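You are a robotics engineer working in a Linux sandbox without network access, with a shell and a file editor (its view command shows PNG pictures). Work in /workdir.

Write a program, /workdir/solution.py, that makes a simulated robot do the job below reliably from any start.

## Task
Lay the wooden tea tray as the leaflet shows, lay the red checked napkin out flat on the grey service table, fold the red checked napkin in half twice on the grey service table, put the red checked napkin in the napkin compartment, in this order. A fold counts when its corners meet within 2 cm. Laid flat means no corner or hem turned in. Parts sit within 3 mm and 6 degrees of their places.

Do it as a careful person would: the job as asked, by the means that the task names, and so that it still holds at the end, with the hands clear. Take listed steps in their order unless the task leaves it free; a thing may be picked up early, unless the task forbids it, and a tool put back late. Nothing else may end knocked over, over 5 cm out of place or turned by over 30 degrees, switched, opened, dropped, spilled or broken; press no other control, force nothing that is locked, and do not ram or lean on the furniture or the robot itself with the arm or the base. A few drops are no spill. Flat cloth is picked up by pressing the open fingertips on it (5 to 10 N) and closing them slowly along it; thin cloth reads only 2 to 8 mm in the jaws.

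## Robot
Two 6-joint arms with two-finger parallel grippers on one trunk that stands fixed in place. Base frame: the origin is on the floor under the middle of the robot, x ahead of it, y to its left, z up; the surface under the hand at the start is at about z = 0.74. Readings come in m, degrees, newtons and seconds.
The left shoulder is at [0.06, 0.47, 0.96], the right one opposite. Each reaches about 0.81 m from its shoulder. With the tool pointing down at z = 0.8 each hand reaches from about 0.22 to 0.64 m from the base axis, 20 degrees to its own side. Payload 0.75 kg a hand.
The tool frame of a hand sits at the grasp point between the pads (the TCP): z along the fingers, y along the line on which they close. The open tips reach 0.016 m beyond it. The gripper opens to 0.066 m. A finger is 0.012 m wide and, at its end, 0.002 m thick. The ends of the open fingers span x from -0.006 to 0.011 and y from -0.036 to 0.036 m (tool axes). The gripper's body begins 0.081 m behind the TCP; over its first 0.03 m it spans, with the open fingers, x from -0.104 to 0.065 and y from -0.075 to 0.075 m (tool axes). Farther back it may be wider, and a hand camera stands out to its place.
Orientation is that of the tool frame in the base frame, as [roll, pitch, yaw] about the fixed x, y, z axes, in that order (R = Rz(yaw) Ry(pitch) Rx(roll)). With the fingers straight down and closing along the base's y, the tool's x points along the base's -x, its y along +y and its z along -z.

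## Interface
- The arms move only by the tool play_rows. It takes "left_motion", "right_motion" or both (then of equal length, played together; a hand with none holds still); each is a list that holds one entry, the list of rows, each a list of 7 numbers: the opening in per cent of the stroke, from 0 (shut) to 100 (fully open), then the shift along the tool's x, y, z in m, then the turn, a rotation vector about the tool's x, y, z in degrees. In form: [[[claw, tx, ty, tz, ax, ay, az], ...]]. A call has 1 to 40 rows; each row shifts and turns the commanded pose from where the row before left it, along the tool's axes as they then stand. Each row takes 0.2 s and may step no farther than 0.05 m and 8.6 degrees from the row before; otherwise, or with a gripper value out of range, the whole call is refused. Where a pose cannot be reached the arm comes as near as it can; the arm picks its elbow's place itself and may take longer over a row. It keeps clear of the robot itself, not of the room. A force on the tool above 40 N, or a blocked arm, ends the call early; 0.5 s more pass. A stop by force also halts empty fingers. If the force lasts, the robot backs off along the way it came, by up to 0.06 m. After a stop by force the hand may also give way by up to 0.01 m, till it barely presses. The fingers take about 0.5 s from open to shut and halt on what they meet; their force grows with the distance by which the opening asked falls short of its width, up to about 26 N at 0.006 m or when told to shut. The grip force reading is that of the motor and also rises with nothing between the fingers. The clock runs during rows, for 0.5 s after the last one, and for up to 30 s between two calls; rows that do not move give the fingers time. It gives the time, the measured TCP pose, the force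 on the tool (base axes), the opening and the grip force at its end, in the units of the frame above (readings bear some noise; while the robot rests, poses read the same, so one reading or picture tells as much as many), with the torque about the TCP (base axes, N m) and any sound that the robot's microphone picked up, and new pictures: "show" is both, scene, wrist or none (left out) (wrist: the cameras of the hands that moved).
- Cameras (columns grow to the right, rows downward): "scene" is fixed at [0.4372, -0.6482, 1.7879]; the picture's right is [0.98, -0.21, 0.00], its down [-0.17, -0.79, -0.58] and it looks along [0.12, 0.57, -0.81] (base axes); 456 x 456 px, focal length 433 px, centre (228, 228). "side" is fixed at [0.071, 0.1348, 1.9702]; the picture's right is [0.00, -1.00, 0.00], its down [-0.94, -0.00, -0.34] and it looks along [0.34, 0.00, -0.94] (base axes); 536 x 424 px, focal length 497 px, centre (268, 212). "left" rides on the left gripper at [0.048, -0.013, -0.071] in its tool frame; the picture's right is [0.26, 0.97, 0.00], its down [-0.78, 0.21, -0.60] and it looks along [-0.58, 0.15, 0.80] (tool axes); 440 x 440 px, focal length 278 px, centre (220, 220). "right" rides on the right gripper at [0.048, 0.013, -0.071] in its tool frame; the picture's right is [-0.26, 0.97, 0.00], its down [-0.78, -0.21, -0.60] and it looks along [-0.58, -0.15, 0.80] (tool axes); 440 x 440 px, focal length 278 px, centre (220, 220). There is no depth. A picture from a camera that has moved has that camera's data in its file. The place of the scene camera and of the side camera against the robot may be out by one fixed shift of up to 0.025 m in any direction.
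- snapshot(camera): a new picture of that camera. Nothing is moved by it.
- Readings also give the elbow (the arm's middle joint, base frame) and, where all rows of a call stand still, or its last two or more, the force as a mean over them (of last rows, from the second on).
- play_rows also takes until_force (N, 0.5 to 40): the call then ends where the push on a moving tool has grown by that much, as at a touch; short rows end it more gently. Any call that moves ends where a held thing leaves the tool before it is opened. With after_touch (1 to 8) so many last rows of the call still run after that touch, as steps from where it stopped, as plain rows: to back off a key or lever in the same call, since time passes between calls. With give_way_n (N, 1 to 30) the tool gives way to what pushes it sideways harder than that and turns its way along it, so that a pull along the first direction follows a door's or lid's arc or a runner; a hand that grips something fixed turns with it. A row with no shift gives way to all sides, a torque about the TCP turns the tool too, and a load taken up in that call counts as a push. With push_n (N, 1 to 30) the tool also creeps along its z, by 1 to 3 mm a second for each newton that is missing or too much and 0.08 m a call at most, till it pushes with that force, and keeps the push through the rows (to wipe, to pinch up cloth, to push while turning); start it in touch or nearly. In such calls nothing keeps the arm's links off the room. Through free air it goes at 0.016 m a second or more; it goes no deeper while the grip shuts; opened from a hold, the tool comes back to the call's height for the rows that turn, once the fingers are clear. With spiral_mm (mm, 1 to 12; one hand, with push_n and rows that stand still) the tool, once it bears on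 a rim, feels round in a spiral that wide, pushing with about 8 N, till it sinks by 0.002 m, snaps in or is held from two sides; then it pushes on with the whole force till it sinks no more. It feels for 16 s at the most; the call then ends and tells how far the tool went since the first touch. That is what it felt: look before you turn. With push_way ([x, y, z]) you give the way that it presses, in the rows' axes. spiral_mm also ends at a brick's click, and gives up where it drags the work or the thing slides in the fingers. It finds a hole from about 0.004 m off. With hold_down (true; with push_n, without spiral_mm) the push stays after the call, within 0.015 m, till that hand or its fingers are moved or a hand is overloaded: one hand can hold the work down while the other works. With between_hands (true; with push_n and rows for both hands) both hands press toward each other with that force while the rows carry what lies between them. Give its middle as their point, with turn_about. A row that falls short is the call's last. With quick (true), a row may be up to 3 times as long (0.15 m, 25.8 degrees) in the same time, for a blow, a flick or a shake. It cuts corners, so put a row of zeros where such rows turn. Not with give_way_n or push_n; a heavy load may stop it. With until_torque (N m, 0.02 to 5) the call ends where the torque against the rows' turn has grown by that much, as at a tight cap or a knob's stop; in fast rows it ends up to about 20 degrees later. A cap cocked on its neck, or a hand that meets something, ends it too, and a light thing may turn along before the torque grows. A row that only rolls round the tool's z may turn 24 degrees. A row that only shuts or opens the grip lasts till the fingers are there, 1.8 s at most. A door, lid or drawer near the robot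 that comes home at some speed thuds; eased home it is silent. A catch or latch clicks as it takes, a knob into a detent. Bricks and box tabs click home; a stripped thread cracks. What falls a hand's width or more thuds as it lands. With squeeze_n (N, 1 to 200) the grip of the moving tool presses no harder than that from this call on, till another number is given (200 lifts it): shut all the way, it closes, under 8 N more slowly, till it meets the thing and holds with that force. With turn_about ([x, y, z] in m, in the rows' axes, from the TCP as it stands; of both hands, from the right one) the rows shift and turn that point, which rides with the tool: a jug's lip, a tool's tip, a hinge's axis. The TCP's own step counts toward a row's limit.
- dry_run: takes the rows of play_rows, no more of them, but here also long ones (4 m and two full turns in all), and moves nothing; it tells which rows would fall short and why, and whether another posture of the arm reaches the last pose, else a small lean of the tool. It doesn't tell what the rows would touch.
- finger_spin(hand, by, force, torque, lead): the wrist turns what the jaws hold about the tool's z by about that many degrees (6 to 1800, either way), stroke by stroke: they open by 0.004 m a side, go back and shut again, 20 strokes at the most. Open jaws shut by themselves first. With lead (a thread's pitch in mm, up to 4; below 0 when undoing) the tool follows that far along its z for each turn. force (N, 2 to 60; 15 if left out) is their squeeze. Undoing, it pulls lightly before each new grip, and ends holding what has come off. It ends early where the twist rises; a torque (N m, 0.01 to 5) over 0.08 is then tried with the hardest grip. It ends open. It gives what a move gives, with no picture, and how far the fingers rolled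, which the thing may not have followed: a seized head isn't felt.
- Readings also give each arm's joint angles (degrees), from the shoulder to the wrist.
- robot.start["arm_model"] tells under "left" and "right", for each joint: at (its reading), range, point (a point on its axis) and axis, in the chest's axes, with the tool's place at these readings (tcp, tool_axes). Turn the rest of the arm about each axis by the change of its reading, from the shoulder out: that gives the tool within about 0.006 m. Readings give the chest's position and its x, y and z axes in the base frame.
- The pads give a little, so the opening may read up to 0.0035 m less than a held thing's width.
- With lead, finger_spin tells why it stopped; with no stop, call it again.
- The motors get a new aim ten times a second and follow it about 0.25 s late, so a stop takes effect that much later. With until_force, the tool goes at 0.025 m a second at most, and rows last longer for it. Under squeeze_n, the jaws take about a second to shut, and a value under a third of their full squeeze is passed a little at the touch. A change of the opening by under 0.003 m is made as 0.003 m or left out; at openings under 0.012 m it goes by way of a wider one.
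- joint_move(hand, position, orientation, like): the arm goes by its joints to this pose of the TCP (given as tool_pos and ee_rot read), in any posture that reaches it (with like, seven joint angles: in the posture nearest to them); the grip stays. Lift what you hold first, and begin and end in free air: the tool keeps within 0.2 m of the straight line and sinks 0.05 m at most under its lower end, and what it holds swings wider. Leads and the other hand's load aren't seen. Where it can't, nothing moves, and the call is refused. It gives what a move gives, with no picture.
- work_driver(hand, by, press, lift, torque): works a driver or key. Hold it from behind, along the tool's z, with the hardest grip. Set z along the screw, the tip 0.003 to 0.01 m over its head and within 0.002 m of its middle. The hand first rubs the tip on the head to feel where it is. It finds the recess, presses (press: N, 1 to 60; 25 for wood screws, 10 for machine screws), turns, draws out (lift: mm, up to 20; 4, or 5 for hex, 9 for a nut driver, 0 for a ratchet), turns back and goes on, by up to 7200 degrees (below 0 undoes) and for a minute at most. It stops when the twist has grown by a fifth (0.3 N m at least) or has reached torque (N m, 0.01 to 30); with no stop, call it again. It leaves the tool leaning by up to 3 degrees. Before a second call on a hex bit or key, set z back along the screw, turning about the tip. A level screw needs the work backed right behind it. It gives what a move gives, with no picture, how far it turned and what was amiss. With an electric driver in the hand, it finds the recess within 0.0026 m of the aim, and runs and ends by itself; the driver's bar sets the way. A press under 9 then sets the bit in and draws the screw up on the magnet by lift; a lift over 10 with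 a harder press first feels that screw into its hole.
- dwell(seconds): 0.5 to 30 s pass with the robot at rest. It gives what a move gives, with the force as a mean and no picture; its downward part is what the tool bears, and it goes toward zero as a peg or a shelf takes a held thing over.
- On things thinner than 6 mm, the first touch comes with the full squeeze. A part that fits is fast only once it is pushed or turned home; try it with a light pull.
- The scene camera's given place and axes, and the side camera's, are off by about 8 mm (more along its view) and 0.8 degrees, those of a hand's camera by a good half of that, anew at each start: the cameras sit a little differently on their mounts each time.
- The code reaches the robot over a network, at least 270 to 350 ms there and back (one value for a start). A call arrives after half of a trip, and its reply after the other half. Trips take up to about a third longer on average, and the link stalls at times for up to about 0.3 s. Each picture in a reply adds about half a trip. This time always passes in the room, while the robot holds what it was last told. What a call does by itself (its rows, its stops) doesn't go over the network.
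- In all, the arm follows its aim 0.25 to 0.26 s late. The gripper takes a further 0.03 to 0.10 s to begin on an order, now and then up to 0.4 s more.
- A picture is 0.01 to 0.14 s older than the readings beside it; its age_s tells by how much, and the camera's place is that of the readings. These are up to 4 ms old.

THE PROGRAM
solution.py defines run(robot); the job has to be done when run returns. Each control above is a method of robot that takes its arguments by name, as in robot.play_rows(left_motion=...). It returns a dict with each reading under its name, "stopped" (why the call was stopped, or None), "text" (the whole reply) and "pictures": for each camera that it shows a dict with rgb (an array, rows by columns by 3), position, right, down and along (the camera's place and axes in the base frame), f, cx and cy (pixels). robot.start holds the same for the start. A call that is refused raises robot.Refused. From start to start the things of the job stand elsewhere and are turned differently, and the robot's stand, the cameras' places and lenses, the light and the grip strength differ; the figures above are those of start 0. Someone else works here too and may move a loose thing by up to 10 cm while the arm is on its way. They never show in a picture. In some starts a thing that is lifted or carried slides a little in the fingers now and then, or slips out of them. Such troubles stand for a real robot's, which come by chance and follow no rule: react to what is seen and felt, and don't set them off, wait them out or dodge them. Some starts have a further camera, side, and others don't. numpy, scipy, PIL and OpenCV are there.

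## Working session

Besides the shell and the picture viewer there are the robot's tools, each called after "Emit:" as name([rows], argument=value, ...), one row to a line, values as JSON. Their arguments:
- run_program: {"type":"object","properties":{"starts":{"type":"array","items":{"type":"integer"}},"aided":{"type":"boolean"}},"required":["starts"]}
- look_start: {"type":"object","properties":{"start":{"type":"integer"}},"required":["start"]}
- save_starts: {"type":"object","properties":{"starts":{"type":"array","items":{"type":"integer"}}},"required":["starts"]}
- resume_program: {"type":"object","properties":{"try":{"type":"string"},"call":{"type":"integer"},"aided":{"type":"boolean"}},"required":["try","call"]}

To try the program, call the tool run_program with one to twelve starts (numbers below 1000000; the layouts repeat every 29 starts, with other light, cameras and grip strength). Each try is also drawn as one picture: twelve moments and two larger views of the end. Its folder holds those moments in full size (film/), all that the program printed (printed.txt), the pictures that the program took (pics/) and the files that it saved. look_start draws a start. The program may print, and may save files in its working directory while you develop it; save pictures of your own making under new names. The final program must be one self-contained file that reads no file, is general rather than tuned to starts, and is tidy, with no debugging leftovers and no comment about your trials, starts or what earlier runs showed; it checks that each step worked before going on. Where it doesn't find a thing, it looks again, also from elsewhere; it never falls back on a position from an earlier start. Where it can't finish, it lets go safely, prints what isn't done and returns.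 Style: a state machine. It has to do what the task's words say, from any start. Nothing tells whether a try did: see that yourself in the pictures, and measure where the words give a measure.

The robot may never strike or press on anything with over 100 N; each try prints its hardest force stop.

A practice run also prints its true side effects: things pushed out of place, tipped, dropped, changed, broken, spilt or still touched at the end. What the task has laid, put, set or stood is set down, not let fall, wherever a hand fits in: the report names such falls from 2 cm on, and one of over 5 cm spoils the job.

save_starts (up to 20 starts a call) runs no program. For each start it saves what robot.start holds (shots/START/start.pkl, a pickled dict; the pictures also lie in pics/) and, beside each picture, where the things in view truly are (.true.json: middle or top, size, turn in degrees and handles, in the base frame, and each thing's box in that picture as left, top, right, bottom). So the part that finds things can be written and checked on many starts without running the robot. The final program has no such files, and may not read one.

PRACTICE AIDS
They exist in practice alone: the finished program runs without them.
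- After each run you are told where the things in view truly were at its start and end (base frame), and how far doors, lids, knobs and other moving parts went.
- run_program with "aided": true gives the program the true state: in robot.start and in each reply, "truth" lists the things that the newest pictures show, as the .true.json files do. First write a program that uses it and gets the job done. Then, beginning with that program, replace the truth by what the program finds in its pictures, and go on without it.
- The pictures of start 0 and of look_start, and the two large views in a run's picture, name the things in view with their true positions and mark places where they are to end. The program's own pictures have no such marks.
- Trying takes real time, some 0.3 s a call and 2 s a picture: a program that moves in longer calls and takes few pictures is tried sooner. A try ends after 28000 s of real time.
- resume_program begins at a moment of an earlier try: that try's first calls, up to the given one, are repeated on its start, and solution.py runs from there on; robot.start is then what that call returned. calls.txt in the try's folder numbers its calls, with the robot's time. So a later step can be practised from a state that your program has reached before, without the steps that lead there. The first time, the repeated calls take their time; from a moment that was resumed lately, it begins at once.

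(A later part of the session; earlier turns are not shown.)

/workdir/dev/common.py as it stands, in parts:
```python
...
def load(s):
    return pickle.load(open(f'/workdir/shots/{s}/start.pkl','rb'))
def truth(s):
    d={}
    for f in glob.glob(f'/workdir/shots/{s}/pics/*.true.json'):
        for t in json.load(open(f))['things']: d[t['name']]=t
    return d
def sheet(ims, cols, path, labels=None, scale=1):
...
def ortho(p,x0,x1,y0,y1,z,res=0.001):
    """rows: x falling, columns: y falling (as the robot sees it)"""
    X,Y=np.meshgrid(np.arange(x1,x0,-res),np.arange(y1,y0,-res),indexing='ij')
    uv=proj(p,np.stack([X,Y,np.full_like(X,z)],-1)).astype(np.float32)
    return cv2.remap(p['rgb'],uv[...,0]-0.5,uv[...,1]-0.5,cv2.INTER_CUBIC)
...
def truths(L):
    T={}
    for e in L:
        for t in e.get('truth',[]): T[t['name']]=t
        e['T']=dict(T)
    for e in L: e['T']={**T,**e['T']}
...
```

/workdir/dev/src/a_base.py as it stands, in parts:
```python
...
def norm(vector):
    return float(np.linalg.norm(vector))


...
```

```bash
cd /workdir/dev; python3 - <<'EOF'
from common import *
ims=[];lab=[]
for s in(24,26,18,5,14,2,4,20):
    S=load(s); T=truth(s); p=S['pictures'].get('side') or S['pictures']['scene']
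    im=ortho(p,.15,.78,-.3,.5,.745,.002); im=np.ascontiguousarray(np.clip(im*(110/im.mean())**.7,0,255).astype(np.uint8))
    ims.append(im); lab.append(str(s))
sheet(ims,4,'/workdir/view/a.png',lab)
for s in range(29):
    T=truth(s); N=T['red checked napkin']; C=np.array(N['own_corners']); c=C.mean(0); t=T['wooden tea tray']['centre']; d=(C[3]+C[2]-C[0]-C[1]); lf=T.get('tea tray leaflet')
    print(s,'c %.3f %.3f'%(c[0]-t[0],c[1]-t[1]),'tray %.3f %.3f'%tuple(t[:2]),'yaw %.0f'%np.degrees(np.arctan2(d[1],d[0])),'z',((C[:,2]-.74)*1000).round().astype(int),'top',round(N['top_z']*1000-740),'minx-edge %.3f'%(C[:,0].min()-t[0]+.208),'leaf',np.round(np.array(lf['centre'][:2])-[t[0],0],3) if lf else '')
EOF
```

```text
0 c -0.004 0.300 tray 0.438 -0.255 yaw -6 z [1 1 1 1] top 2 minx-edge 0.030 leaf 
1 c -0.029 0.313 tray 0.438 -0.305 yaw 1 z [1 1 1 1] top 2 minx-edge 0.012 leaf 
2 c 0.020 0.319 tray 0.388 -0.305 yaw 9 z [1 1 1 1] top 2 minx-edge 0.040 leaf [ 0.317 -0.183]
3 c -0.032 0.332 tray 0.488 -0.305 yaw -2 z [1 1 1 1] top 2 minx-edge 0.011 leaf 
4 c -0.018 0.324 tray 0.388 -0.305 yaw 2 z [1 1 1 1] top 2 minx-edge 0.019 leaf [ 0.326 -0.095]
5 c -0.005 0.309 tray 0.438 -0.255 yaw 19 z [ 1 39  1  1] top 39 minx-edge -0.010 leaf [ 0.305 -0.151]
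6 c -0.060 0.312 tray 0.438 -0.255 yaw -2 z [1 0 1 1] top 2 minx-edge -0.017 leaf 
7 c 0.044 0.341 tray 0.388 -0.305 yaw 12 z [1 1 1 1] top 2 minx-edge 0.059 leaf 
8 c 0.039 0.388 tray 0.388 -0.305 yaw 3 z [1 1 4 1] top 5 minx-edge 0.074 leaf 
9 c -0.005 0.322 tray 0.438 -0.255 yaw 13 z [1 1 1 1] top 2 minx-edge 0.006 leaf 
10 c -0.011 0.300 tray 0.388 -0.305 yaw 5 z [1 1 1 1] top 2 minx-edge 0.018 leaf 
11 c 0.030 0.385 tray 0.388 -0.305 yaw -21 z [1 1 1 1] top 2 minx-edge 0.032 leaf [ 0.31  -0.271]
12 c 0.003 0.342 tray 0.388 -0.255 yaw -2 z [1 1 1 1] top 2 minx-edge 0.046 leaf 
13 c 0.050 0.353 tray 0.388 -0.305 yaw 10 z [1 1 1 1] top 2 minx-edge 0.068 leaf 
14 c -0.057 0.344 tray 0.438 -0.255 yaw 10 z [-11   1   1   1] top 2 minx-edge -0.037 leaf [ 0.318 -0.062]
15 c 0.023 0.327 tray 0.438 -0.255 yaw 12 z [1 1 6 1] top 6 minx-edge 0.037 leaf 
16 c 0.048 0.381 tray 0.388 -0.305 yaw 7 z [1 1 1 1] top 2 minx-edge 0.073 leaf [ 0.332 -0.075]
17 c -0.032 0.360 tray 0.438 -0.255 yaw 13 z [0 1 1 1] top 2 minx-edge -0.021 leaf 
18 c -0.045 0.327 tray 0.438 -0.255 yaw -25 z [  1 -25  31   1] top 31 minx-edge -0.041 leaf 
19 c 0.010 0.333 tray 0.438 -0.305 yaw 2 z [1 1 1 1] top 2 minx-edge 0.048 leaf 
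20 c 0.002 0.309 tray 0.388 -0.305 yaw 9 z [1 1 1 1] top 2 minx-edge 0.023 leaf 
21 c 0.010 0.385 tray 0.438 -0.255 yaw 2 z [1 1 1 1] top 2 minx-edge 0.049 leaf 
22 c -0.036 0.339 tray 0.438 -0.255 yaw -4 z [1 1 1 1] top 2 minx-edge 0.003 leaf [ 0.303 -0.134]
23 c -0.024 0.327 tray 0.388 -0.305 yaw -9 z [1 1 1 1] top 2 minx-edge 0.002 leaf [ 0.355 -0.15 ]
24 c 0.044 0.360 tray 0.388 -0.305 yaw -18 z [15  1  1  1] top 15 minx-edge 0.051 leaf [ 0.309 -0.17 ]
25 c 0.027 0.347 tray 0.438 -0.255 yaw -12 z [1 1 1 1] top 2 minx-edge 0.046 leaf Traceback (most recent call last):
  File "<stdin>", line 9, in <module>
KeyError: 'wooden tea tray'
```

View /workdir/view/a.png

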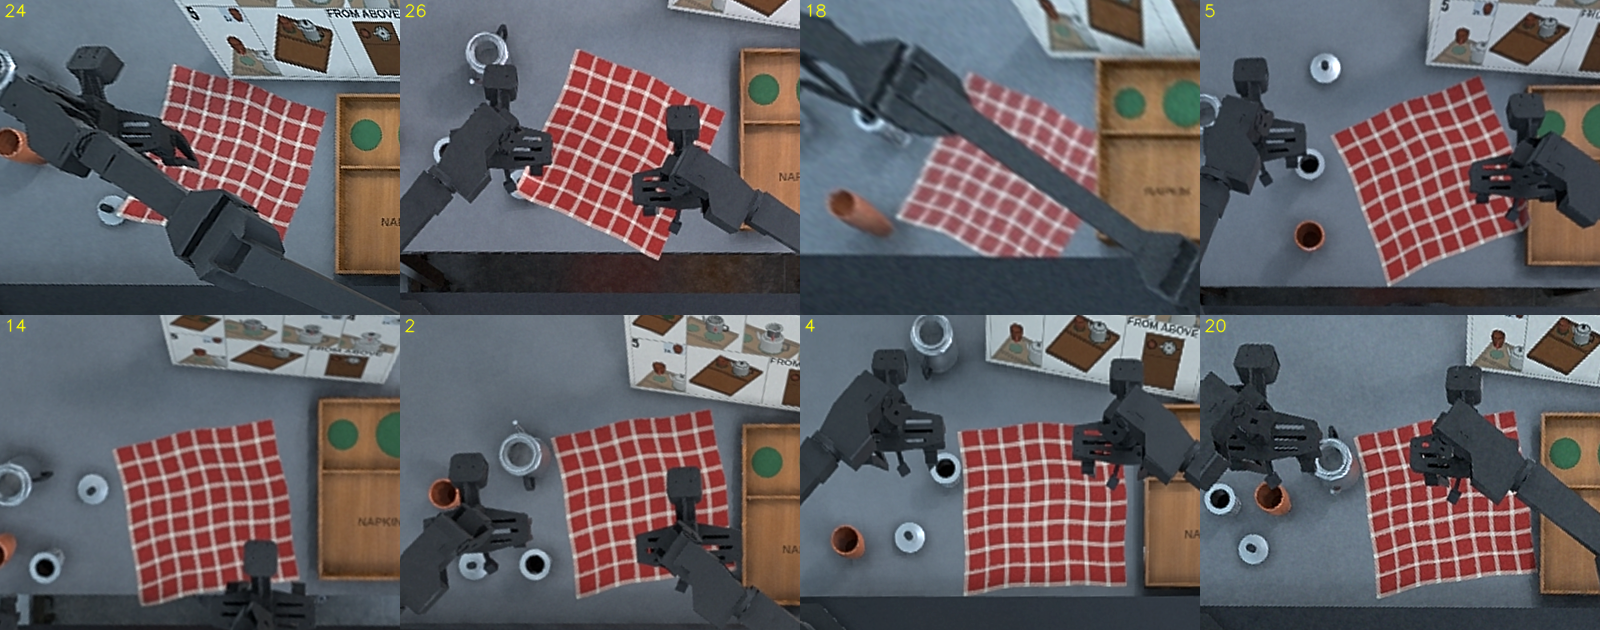

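```bash
cd /workdir/runs; for d in *_start140 *_start142 *_start169 *_start171 *_start53 *_start55; do echo "== $d"; grep -n -i -e lid -e 'not ' $d/out.txt | head -8 | cut -c1-170; done; cat /workdir/dev/src/b_edges.py | sed -n 1,60p; cat /workdir/dev/src/c_fingers.py | head -20; tail -12 /workdir/dev/common.py
```

```text
== 020_start140
78:The teapot is not quite in its place.
99:   near lid 1.56 [-0.1 -0.2 -0.5] cost 0.0
105:   near lid 1.66 [-0.2  0.3 -0.1] cost 0.0
115:  check lid 1.24 [2.6 0.5 2.9] 0.0
120:place_part: the cup is not in the hand (None)
== 020_start142
89:find_parts: the infuser is not in sight
91:find_parts: the infuser is not in sight
93:find_parts: the infuser is not in sight
95:find_parts: the infuser is not in sight
96:Not done: the job stops at the step find_parts.
== 021_start169
204:The filled teapot is not quite in its place.
207:   near lid 1.57 [-0.3 -0.3  0.2] cost 0.0
213:   near lid 1.40 [-0.1  0.   0.3] cost 0.1
227:  check lid 1.53 [1.4 1.2] rise 3.3 twist 0.0 [ 6.3 -5.3]
229:   near lid 0.87 [-0.4  2.3  3.3] cost 0.1
230:   near lid 0.93 [-0.9  2.4  4.9] cost 0.1
231:   near lid 0.85 [-0.6  2.4  2.4] cost 0.1
232:place_part: the lid doesn't stay where it is
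== 021_start171
82:   near lid 1.66 [-0.2  0.1  0.2] cost 1.0
88:   near lid 1.64 [ 0.2  0.5 -0.4] cost 1.6
100:  check lid 1.62 [-0.4  0.1] rise 0.4 twist 0.0 [ 0.2 -0.5]
== 006_start53
34:teapot lid left rows 13 t 31.4 real 4.9 cmd [0.2733 0.2868 0.8805] err [ 2.3 -0.2 -0.6] [0.1 0.2 0.4] F [2.0, -1.5, -0.7] w 0.066 0.1 None
35:teapot lid right rows 13 t 31.4 real 4.9 cmd [ 0.415  -0.3263  0.8795] err [0.7 4.  3.8] [ 0.9 -0.4  0.2] F [-0.4, 0.7, 0.7] w 0.064 0.1 None
37:teapot lid left rows 2 t 32.9 real 2.8 cmd [0.3123 0.2805 0.86  ] err [-3.5  1.   1.3] [0.1 0.3 0.1] F [-1.6, 2.3, 0.2] w 0.066 0.1 None
38:teapot lid right rows 2 t 32.9 real 2.8 cmd [ 0.3994 -0.3254  0.8446] err [ 1.1  1.6 -3.1] [ 0.1  0.8 -0.2] F [4.4, 1.7, -1.4] w 0.064 0.0 None
40:teapot lid left rows 13 t 36.8 real 6.2 cmd [0.3467 0.2976 0.86  ] err [-1.2 -0.3  0.1] [-0.2  0.   0. ] F [-1.4, 1.3, 0.2] w 0.0393 0.0 None
41:teapot lid right rows 13 t 36.8 real 6.2 cmd [ 0.3516 -0.348   0.8816] err [ 0.6  2.7 -1.4] [0.5 0.4 0.3] F [3.6, 1.3, -1.5] w 0.04 0.2 None
== 006_start55
34:teapot lid left rows 13 t 31.1 real 5.9 cmd [0.3348 0.2355 0.8805] err [1.6 0.9 4.7] [-0.3 -0.3 -0. ] F [-0.8, 0.4, 0.5] w 0.0645 0.1 None
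35:teapot lid right rows 13 t 31.1 real 5.9 cmd [ 0.5156 -0.2644  0.8416] err [-4.8 -0.  -0.9] [0.3 0.8 0.3] F [-4.3, -2.3, 1.2] w 0.066 0.0 None
37:teapot lid left rows 6 t 33.5 real 3.3 cmd [0.3771 0.2308 0.86  ] err [-4.6 -0.2  1.6] [ 0.1  0.  -0.5] F [-2.8, 2.5, 0.8] w 0.0645 0.1 None
38:teapot lid right rows 6 t 33.5 real 3.3 cmd [ 0.4913 -0.3186  0.8511] err [-1.2  2.6 -6.9] [ 0.2  1.1 -0.2] F [5.4, 1.9, -0.9] w 0.066 0.1 None
40:teapot lid left rows 8 t 36.3 real 5.1 cmd [0.3758 0.2566 0.86  ] err [-0.1 -2.  -4.2] [ 0.3  0.5 -0. ] F [3.8, -2.8, -0.9] w 0.02 0.1 None
41:teapot lid right rows 8 t 36.3 real 5.1 cmd [ 0.5106 -0.3008  0.8399] err [-2.2  0.8 -0.4] [ 0.8  0.4 -0.4] F [-4.6, -1.7, -0.6] w 0.02 0.1 None


# ---------------------------------------------------------------- pictures and edge models

LIGHT, GREEN, WARM = 0, 1, 2


class View:
    """A picture with the pose of its camera (x right, y down, z along the view)."""

    def __init__(self, picture, camera=None):
        axes = np.stack([picture[k] for k in ("right", "down", "along")], 1)
        self.camera = camera or Pose(np.array(picture["position"], float), axes)
        self.picture, self.rgb = picture, picture["rgb"]
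        self.f = picture["f"]
        self.centre = np.array([picture["cx"], picture["cy"]]) - 0.5
        self.clear = np.ones(self.rgb.shape[:2], np.float32)
        r, g, b = np.moveaxis(cv2.GaussianBlur(self.rgb.astype(np.float32), (0, 0), 0.7), 2, 0)
        total = r + g + b
        scale = max(float(np.percentile(total, 70)), 60.0)
        self.channels = [total / scale, 3 * (g - r) / scale, 3 * (r - b) / scale]

    def project(self, points):
        local = (np.asarray(points) - self.camera.p) @ self.camera.R
        return self.centre + self.f * local[..., :2] / np.maximum(local[..., 2:], 1e-3)

    def on_plane(self, pixels, z):
        flat = (np.asarray(pixels, float) - self.centre) / self.f
        rays = np.concatenate([flat, np.ones_like(flat[..., :1])], -1) @ self.camera.R.T
        return self.camera.p + rays * (z - self.camera.p[2]) / np.minimum(rays[..., 2:], -1e-3)

    def sees(self, points):
        return sample(self.clear, self.project(points)) > 0.99


def sample(image, pixels, outside=0.0):
    """Bilinear values of an image at an array of pixel positions."""
    where = [pixels[..., 1], pixels[..., 0]]
    return ndimage.map_coordinates(image, where, order=1, cval=outside)


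@dataclass
class Outline:
    """Points on a thing's edges; a channel rises (sign 1), falls (-1) or does either (0) along `across`."""
    points: np.ndarray
    along: np.ndarray
    across: np.ndarray
    sign: np.ndarray
    channel: np.ndarray

    def __add__(self, other):
        return Outline(*(np.concatenate(pair) for pair in zip(vars(self).values(), vars(other).values())))

    def __getitem__(self, chosen):
        return Outline(*(values[chosen] for values in vars(self).values()))


def ring(radius, z, sign, channel=LIGHT, centre=(0.0, 0.0), count=60):
    angles = np.arange(count) * 360.0 / count
    return Outline(at_height(centre, z) + radius * heading(angles), heading(angles + 90), heading(angles),


# ---------------------------------------------------------------- the hand as its camera sees it

FULL_OPENING = 0.066
TIP = np.array([0.003, 0.0, 0.015])     # middle between the finger ends, in the tool frame


def finger_outline(opening):
    """The straight silhouette edges near both finger ends, in the tool frame."""
    parts = []
    for side in (1, -1):
        def at(x, y, z):
            return x, side * (opening / 2 + y), z
        parts += [segment(at(0.0085, 0.0025, 0.014), at(0.0146, 0.0155, -0.016), (1, 0, 0), 1, count=20),
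                  segment(at(-0.00185, 0.0001, 0.014), at(-0.01615, 0.004, -0.026), (0, -side, 0), 1, count=24),
                  segment(at(0.007, 0.0, 0.0151), at(-0.001, 0.0, 0.01495), (0, -side, 0), 1, count=8)]
    return sum(parts[1:], parts[0])


    cv2.putText(im,'%s y %.3g..%.3g'%(title,y0,y1),(2,12),0,.4,(0,0,0)); cv2.putText(im,'x %.3g..%.3g'%(x0,x1),(2,h-3),0,.4,(0,0,0)); cv2.rectangle(im,(0,0),(w-1,h-1),(0,0,0))
    return im
def rig_of(L,lib):
    class R_: pass
    r=R_(); r.start=L[0]
    if 'left' not in L[0]['pictures'] or 'right' not in L[0]['pictures']:
        r.start=dict(L[0],pictures={h:next(e for e in L if h in e['pictures'])['pictures'][h] for h in('left','right')})
    rig=lib['Rig'](r); ns=[e['notes'] for e in L if 'cal' in e.get('notes',{})]
    if ns:
        for h in ('left','right'): a=rig[h]; a.offsets,a.shift,p,R=ns[-1]['cal'][h]; a.mount=lib['Pose'](p,R)
        rig.tray=lib['Pose'](*ns[-1]['tray'])
    return rig
```

```bash
cd /workdir/dev; python3 - <<'EOF'
from common import *
import glob
for d in sorted(glob.glob('/workdir/runs/02[012]_start*')):
    s=int(d.split('start')[1]); L=pickle.load(open(d+'/log.pkl','rb')); truths(L)
    a,b=L[0]['T']['red checked napkin'],L[-1]['T']['red checked napkin']; A,B=np.array(a['own_corners']),np.array(b['own_corners'])
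    print(d[-12:],s%29,'moved',(np.linalg.norm(A-B,axis=1)*1000).round().astype(int),'z',((B[:,2]-.74)*1000).round().astype(int),b['lies_open'],round(b['top_z']*1000-740),'cal2' if any('cal2' in e.get('notes',{}) for e in L) else '')
EOF
```

```text
020_start118 2 moved [0 0 0 0] z [1 1 1 1] 1.0 2 
020_start119 3 moved [0 0 0 0] z [1 1 1 1] 1.0 2 
020_start120 4 moved [0 0 0 0] z [1 1 1 1] 1.0 2 
020_start121 5 moved [0 0 0 0] z [ 1 39  1  1] 1.0 39 
020_start123 7 moved [0 0 0 0] z [1 1 1 1] 1.0 1 
020_start127 11 moved [0 0 0 0] z [1 1 1 1] 1.0 2 
020_start130 14 moved [0 0 1 0] z [-11   1   1   1] 1.0 2 
020_start134 18 moved [0 0 0 0] z [  1 -25  31   1] 1.0 31 
020_start136 20 moved [0 0 0 0] z [1 1 1 1] 1.0 2 
020_start140 24 moved [14  1  0  1] z [1 1 1 1] 1.0 6 
020_start142 26 moved [6 0 0 2] z [35  0  1  1] 1.0 36 
020_start144 28 moved [28  6 16 21] z [1 6 1 1] 0.97 9 
021_start145 0 moved [1 1 0 2] z [1 1 1 1] 1.0 2 cal2
021_start147 2 moved [0 0 1 0] z [1 1 1 1] 1.0 2 cal2
021_start148 3 moved [0 0 0 0] z [1 1 1 1] 1.0 2 cal2
021_start150 5 moved [1 0 0 0] z [ 1 39  1  1] 1.0 39 cal2
021_start152 7 moved [0 0 0 0] z [1 1 1 1] 1.0 2 cal2
021_start155 10 moved [0 0 0 0] z [1 1 1 1] 1.0 2 cal2
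021_start156 11 moved [1 1 0 0] z [1 1 1 1] 1.0 1 cal2
021_start159 14 moved [0 0 0 0] z [-11   1   1   1] 1.0 2 cal2
021_start163 18 moved [379 136  21 143] z [ 1  1 49  1] 0.31 59 cal2
021_start167 22 moved [1 0 0 0] z [1 1 1 1] 1.0 1 cal2
021_start169 24 moved [677 192  13 279] z [66  7  1  1] 0.53 90 cal2
021_start171 26 moved [173   0   1   5] z [1 0 1 1] 0.9 30 cal2
022_start175 1 moved [0 0 0 0] z [1 1 1 1] 1.0 2 cal2
022_start177 3 moved [0 0 0 0] z [1 1 1 1] 1.0 2 cal2
022_start178 4 moved [0 0 0 0] z [1 1 1 1] 1.0 2 cal2
022_start179 5 moved [0 0 0 0] z [ 1 39  1  1] 1.0 39 cal2
022_start180 6 moved [0 0 0 0] z [1 0 1 1] 1.0 2 cal2
022_start182 8 moved [0 0 0 0] z [1 1 4 1] 1.0 5 cal2
022_start183 9 moved [0 0 0 0] z [1 1 1 1] 1.0 2 cal2
022_start188 14 moved [0 0 0 0] z [-11   1   1   1] 1.0 2 cal2
022_start189 15 moved [0 0 0 0] z [1 1 6 1] 1.0 6 cal2
022_start192 18 moved [0 0 0 0] z [  1 -25  31   1] 1.0 31 cal2
022_start194 20 moved [0 1 0 0] z [1 1 1 1] 1.0 2 cal2
022_start202 28 moved [0 0 0 0] z [1 6 1 1] 1.0 6 cal2
```

```bash
cd /workdir/dev; for r in 031 032 033; do grep -h "F1 land" ../runs/${r}_start*/out.txt | sed 's/.* w //' | tr '\n' ';'; echo; done; grep -h "F1 done" ../runs/033_start*/out.txt | cut -c1-60; grep -h "leans" ../runs/02[5-7]_start*/out.txt | sed 's/.*leans//; s/geo.*//' | sort | uniq -c | sort -rn | head -5; cat ed.py; cat o.sh
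```

```text
13 19;14 22;22 24;21 21;0 19;14 19;16 22;15 23;22 18;21 23;23 20;12 24;
10 19;22 22;22 24;24 21;16 19;16 19;22 22;16 23;18 18;23 23;23 20;16 24;
22 22;17 20;16 24;21 24;16 19;14 24;16 22;23 19;22 22;23 23;20 20;16 24;
F1 done   0-3 -5,7    1-2 -4,8    z 1,2,1,1 top 15 open 0.53
F1 done   0-3 -5,7    1-2 -2,7    z 1,2,1,1 top 16 open 0.53
F1 done   0-3 -5,5    1-2 -1,5    z 1,2,1,1 top 15 open 0.53
F1 done   0-3 -30,27  1-2 -1,6    z 1,2,1,0 top 15 open 0.53
F1 done   0-3 -5,7    1-2 -2,8    z 1,2,1,1 top 15 open 0.54
F1 done   0-3 -6,7    1-2 0,6     z 1,2,1,1 top 16 open 0.54
F1 done   0-3 -3,7    1-2 -1,6    z 2,2,1,1 top 15 open 0.54
F1 done   0-3 -5,8    1-2 -6,8    z 1,1,1,1 top 15 open 0.54
F1 done   0-3 -7,7    1-2 -3,6    z 1,2,1,1 top 14 open 0.53
F1 done   0-3 -5,7    1-2 -1,7    z 1,2,1,1 top 15 open 0.53
F1 done   0-3 -5,7    1-2 -3,6    z 1,2,1,1 top 15 open 0.53
F1 done   0-3 -5,5    1-2 -1,6    z 1,2,1,1 top 16 open 0.54
     23  (4, 18) 
      5  (4, 16) 
      4  (4, 22) 
      2  (4, 20) 
      1  (6, 18) 
import os
def sub(f,a,b,n=1):
    f='/workdir/dev/src/'+f if os.path.exists('/workdir/dev/src/'+f) else '/workdir/dev/'+f; s=open(f).read(); assert s.count(a)>=1,(f,a); open(f,'w').write(s.replace(a,b) if n==0 else s.replace(a,b,n))
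r=$1; shift; for d in $(ls -d /workdir/runs/${r}_start* | sort -t t -k3 -n); do echo "== ${d##*start}"; grep -v -e Traceback -e '^  File' -e '^    ' "$@" $d/out.txt | sed 's/ z [-0-9,]* top/ top/; s/ open [0-9.]*//; s/  */ /g; s/ t[0-9]*$//' | cut -c1-150; done
```

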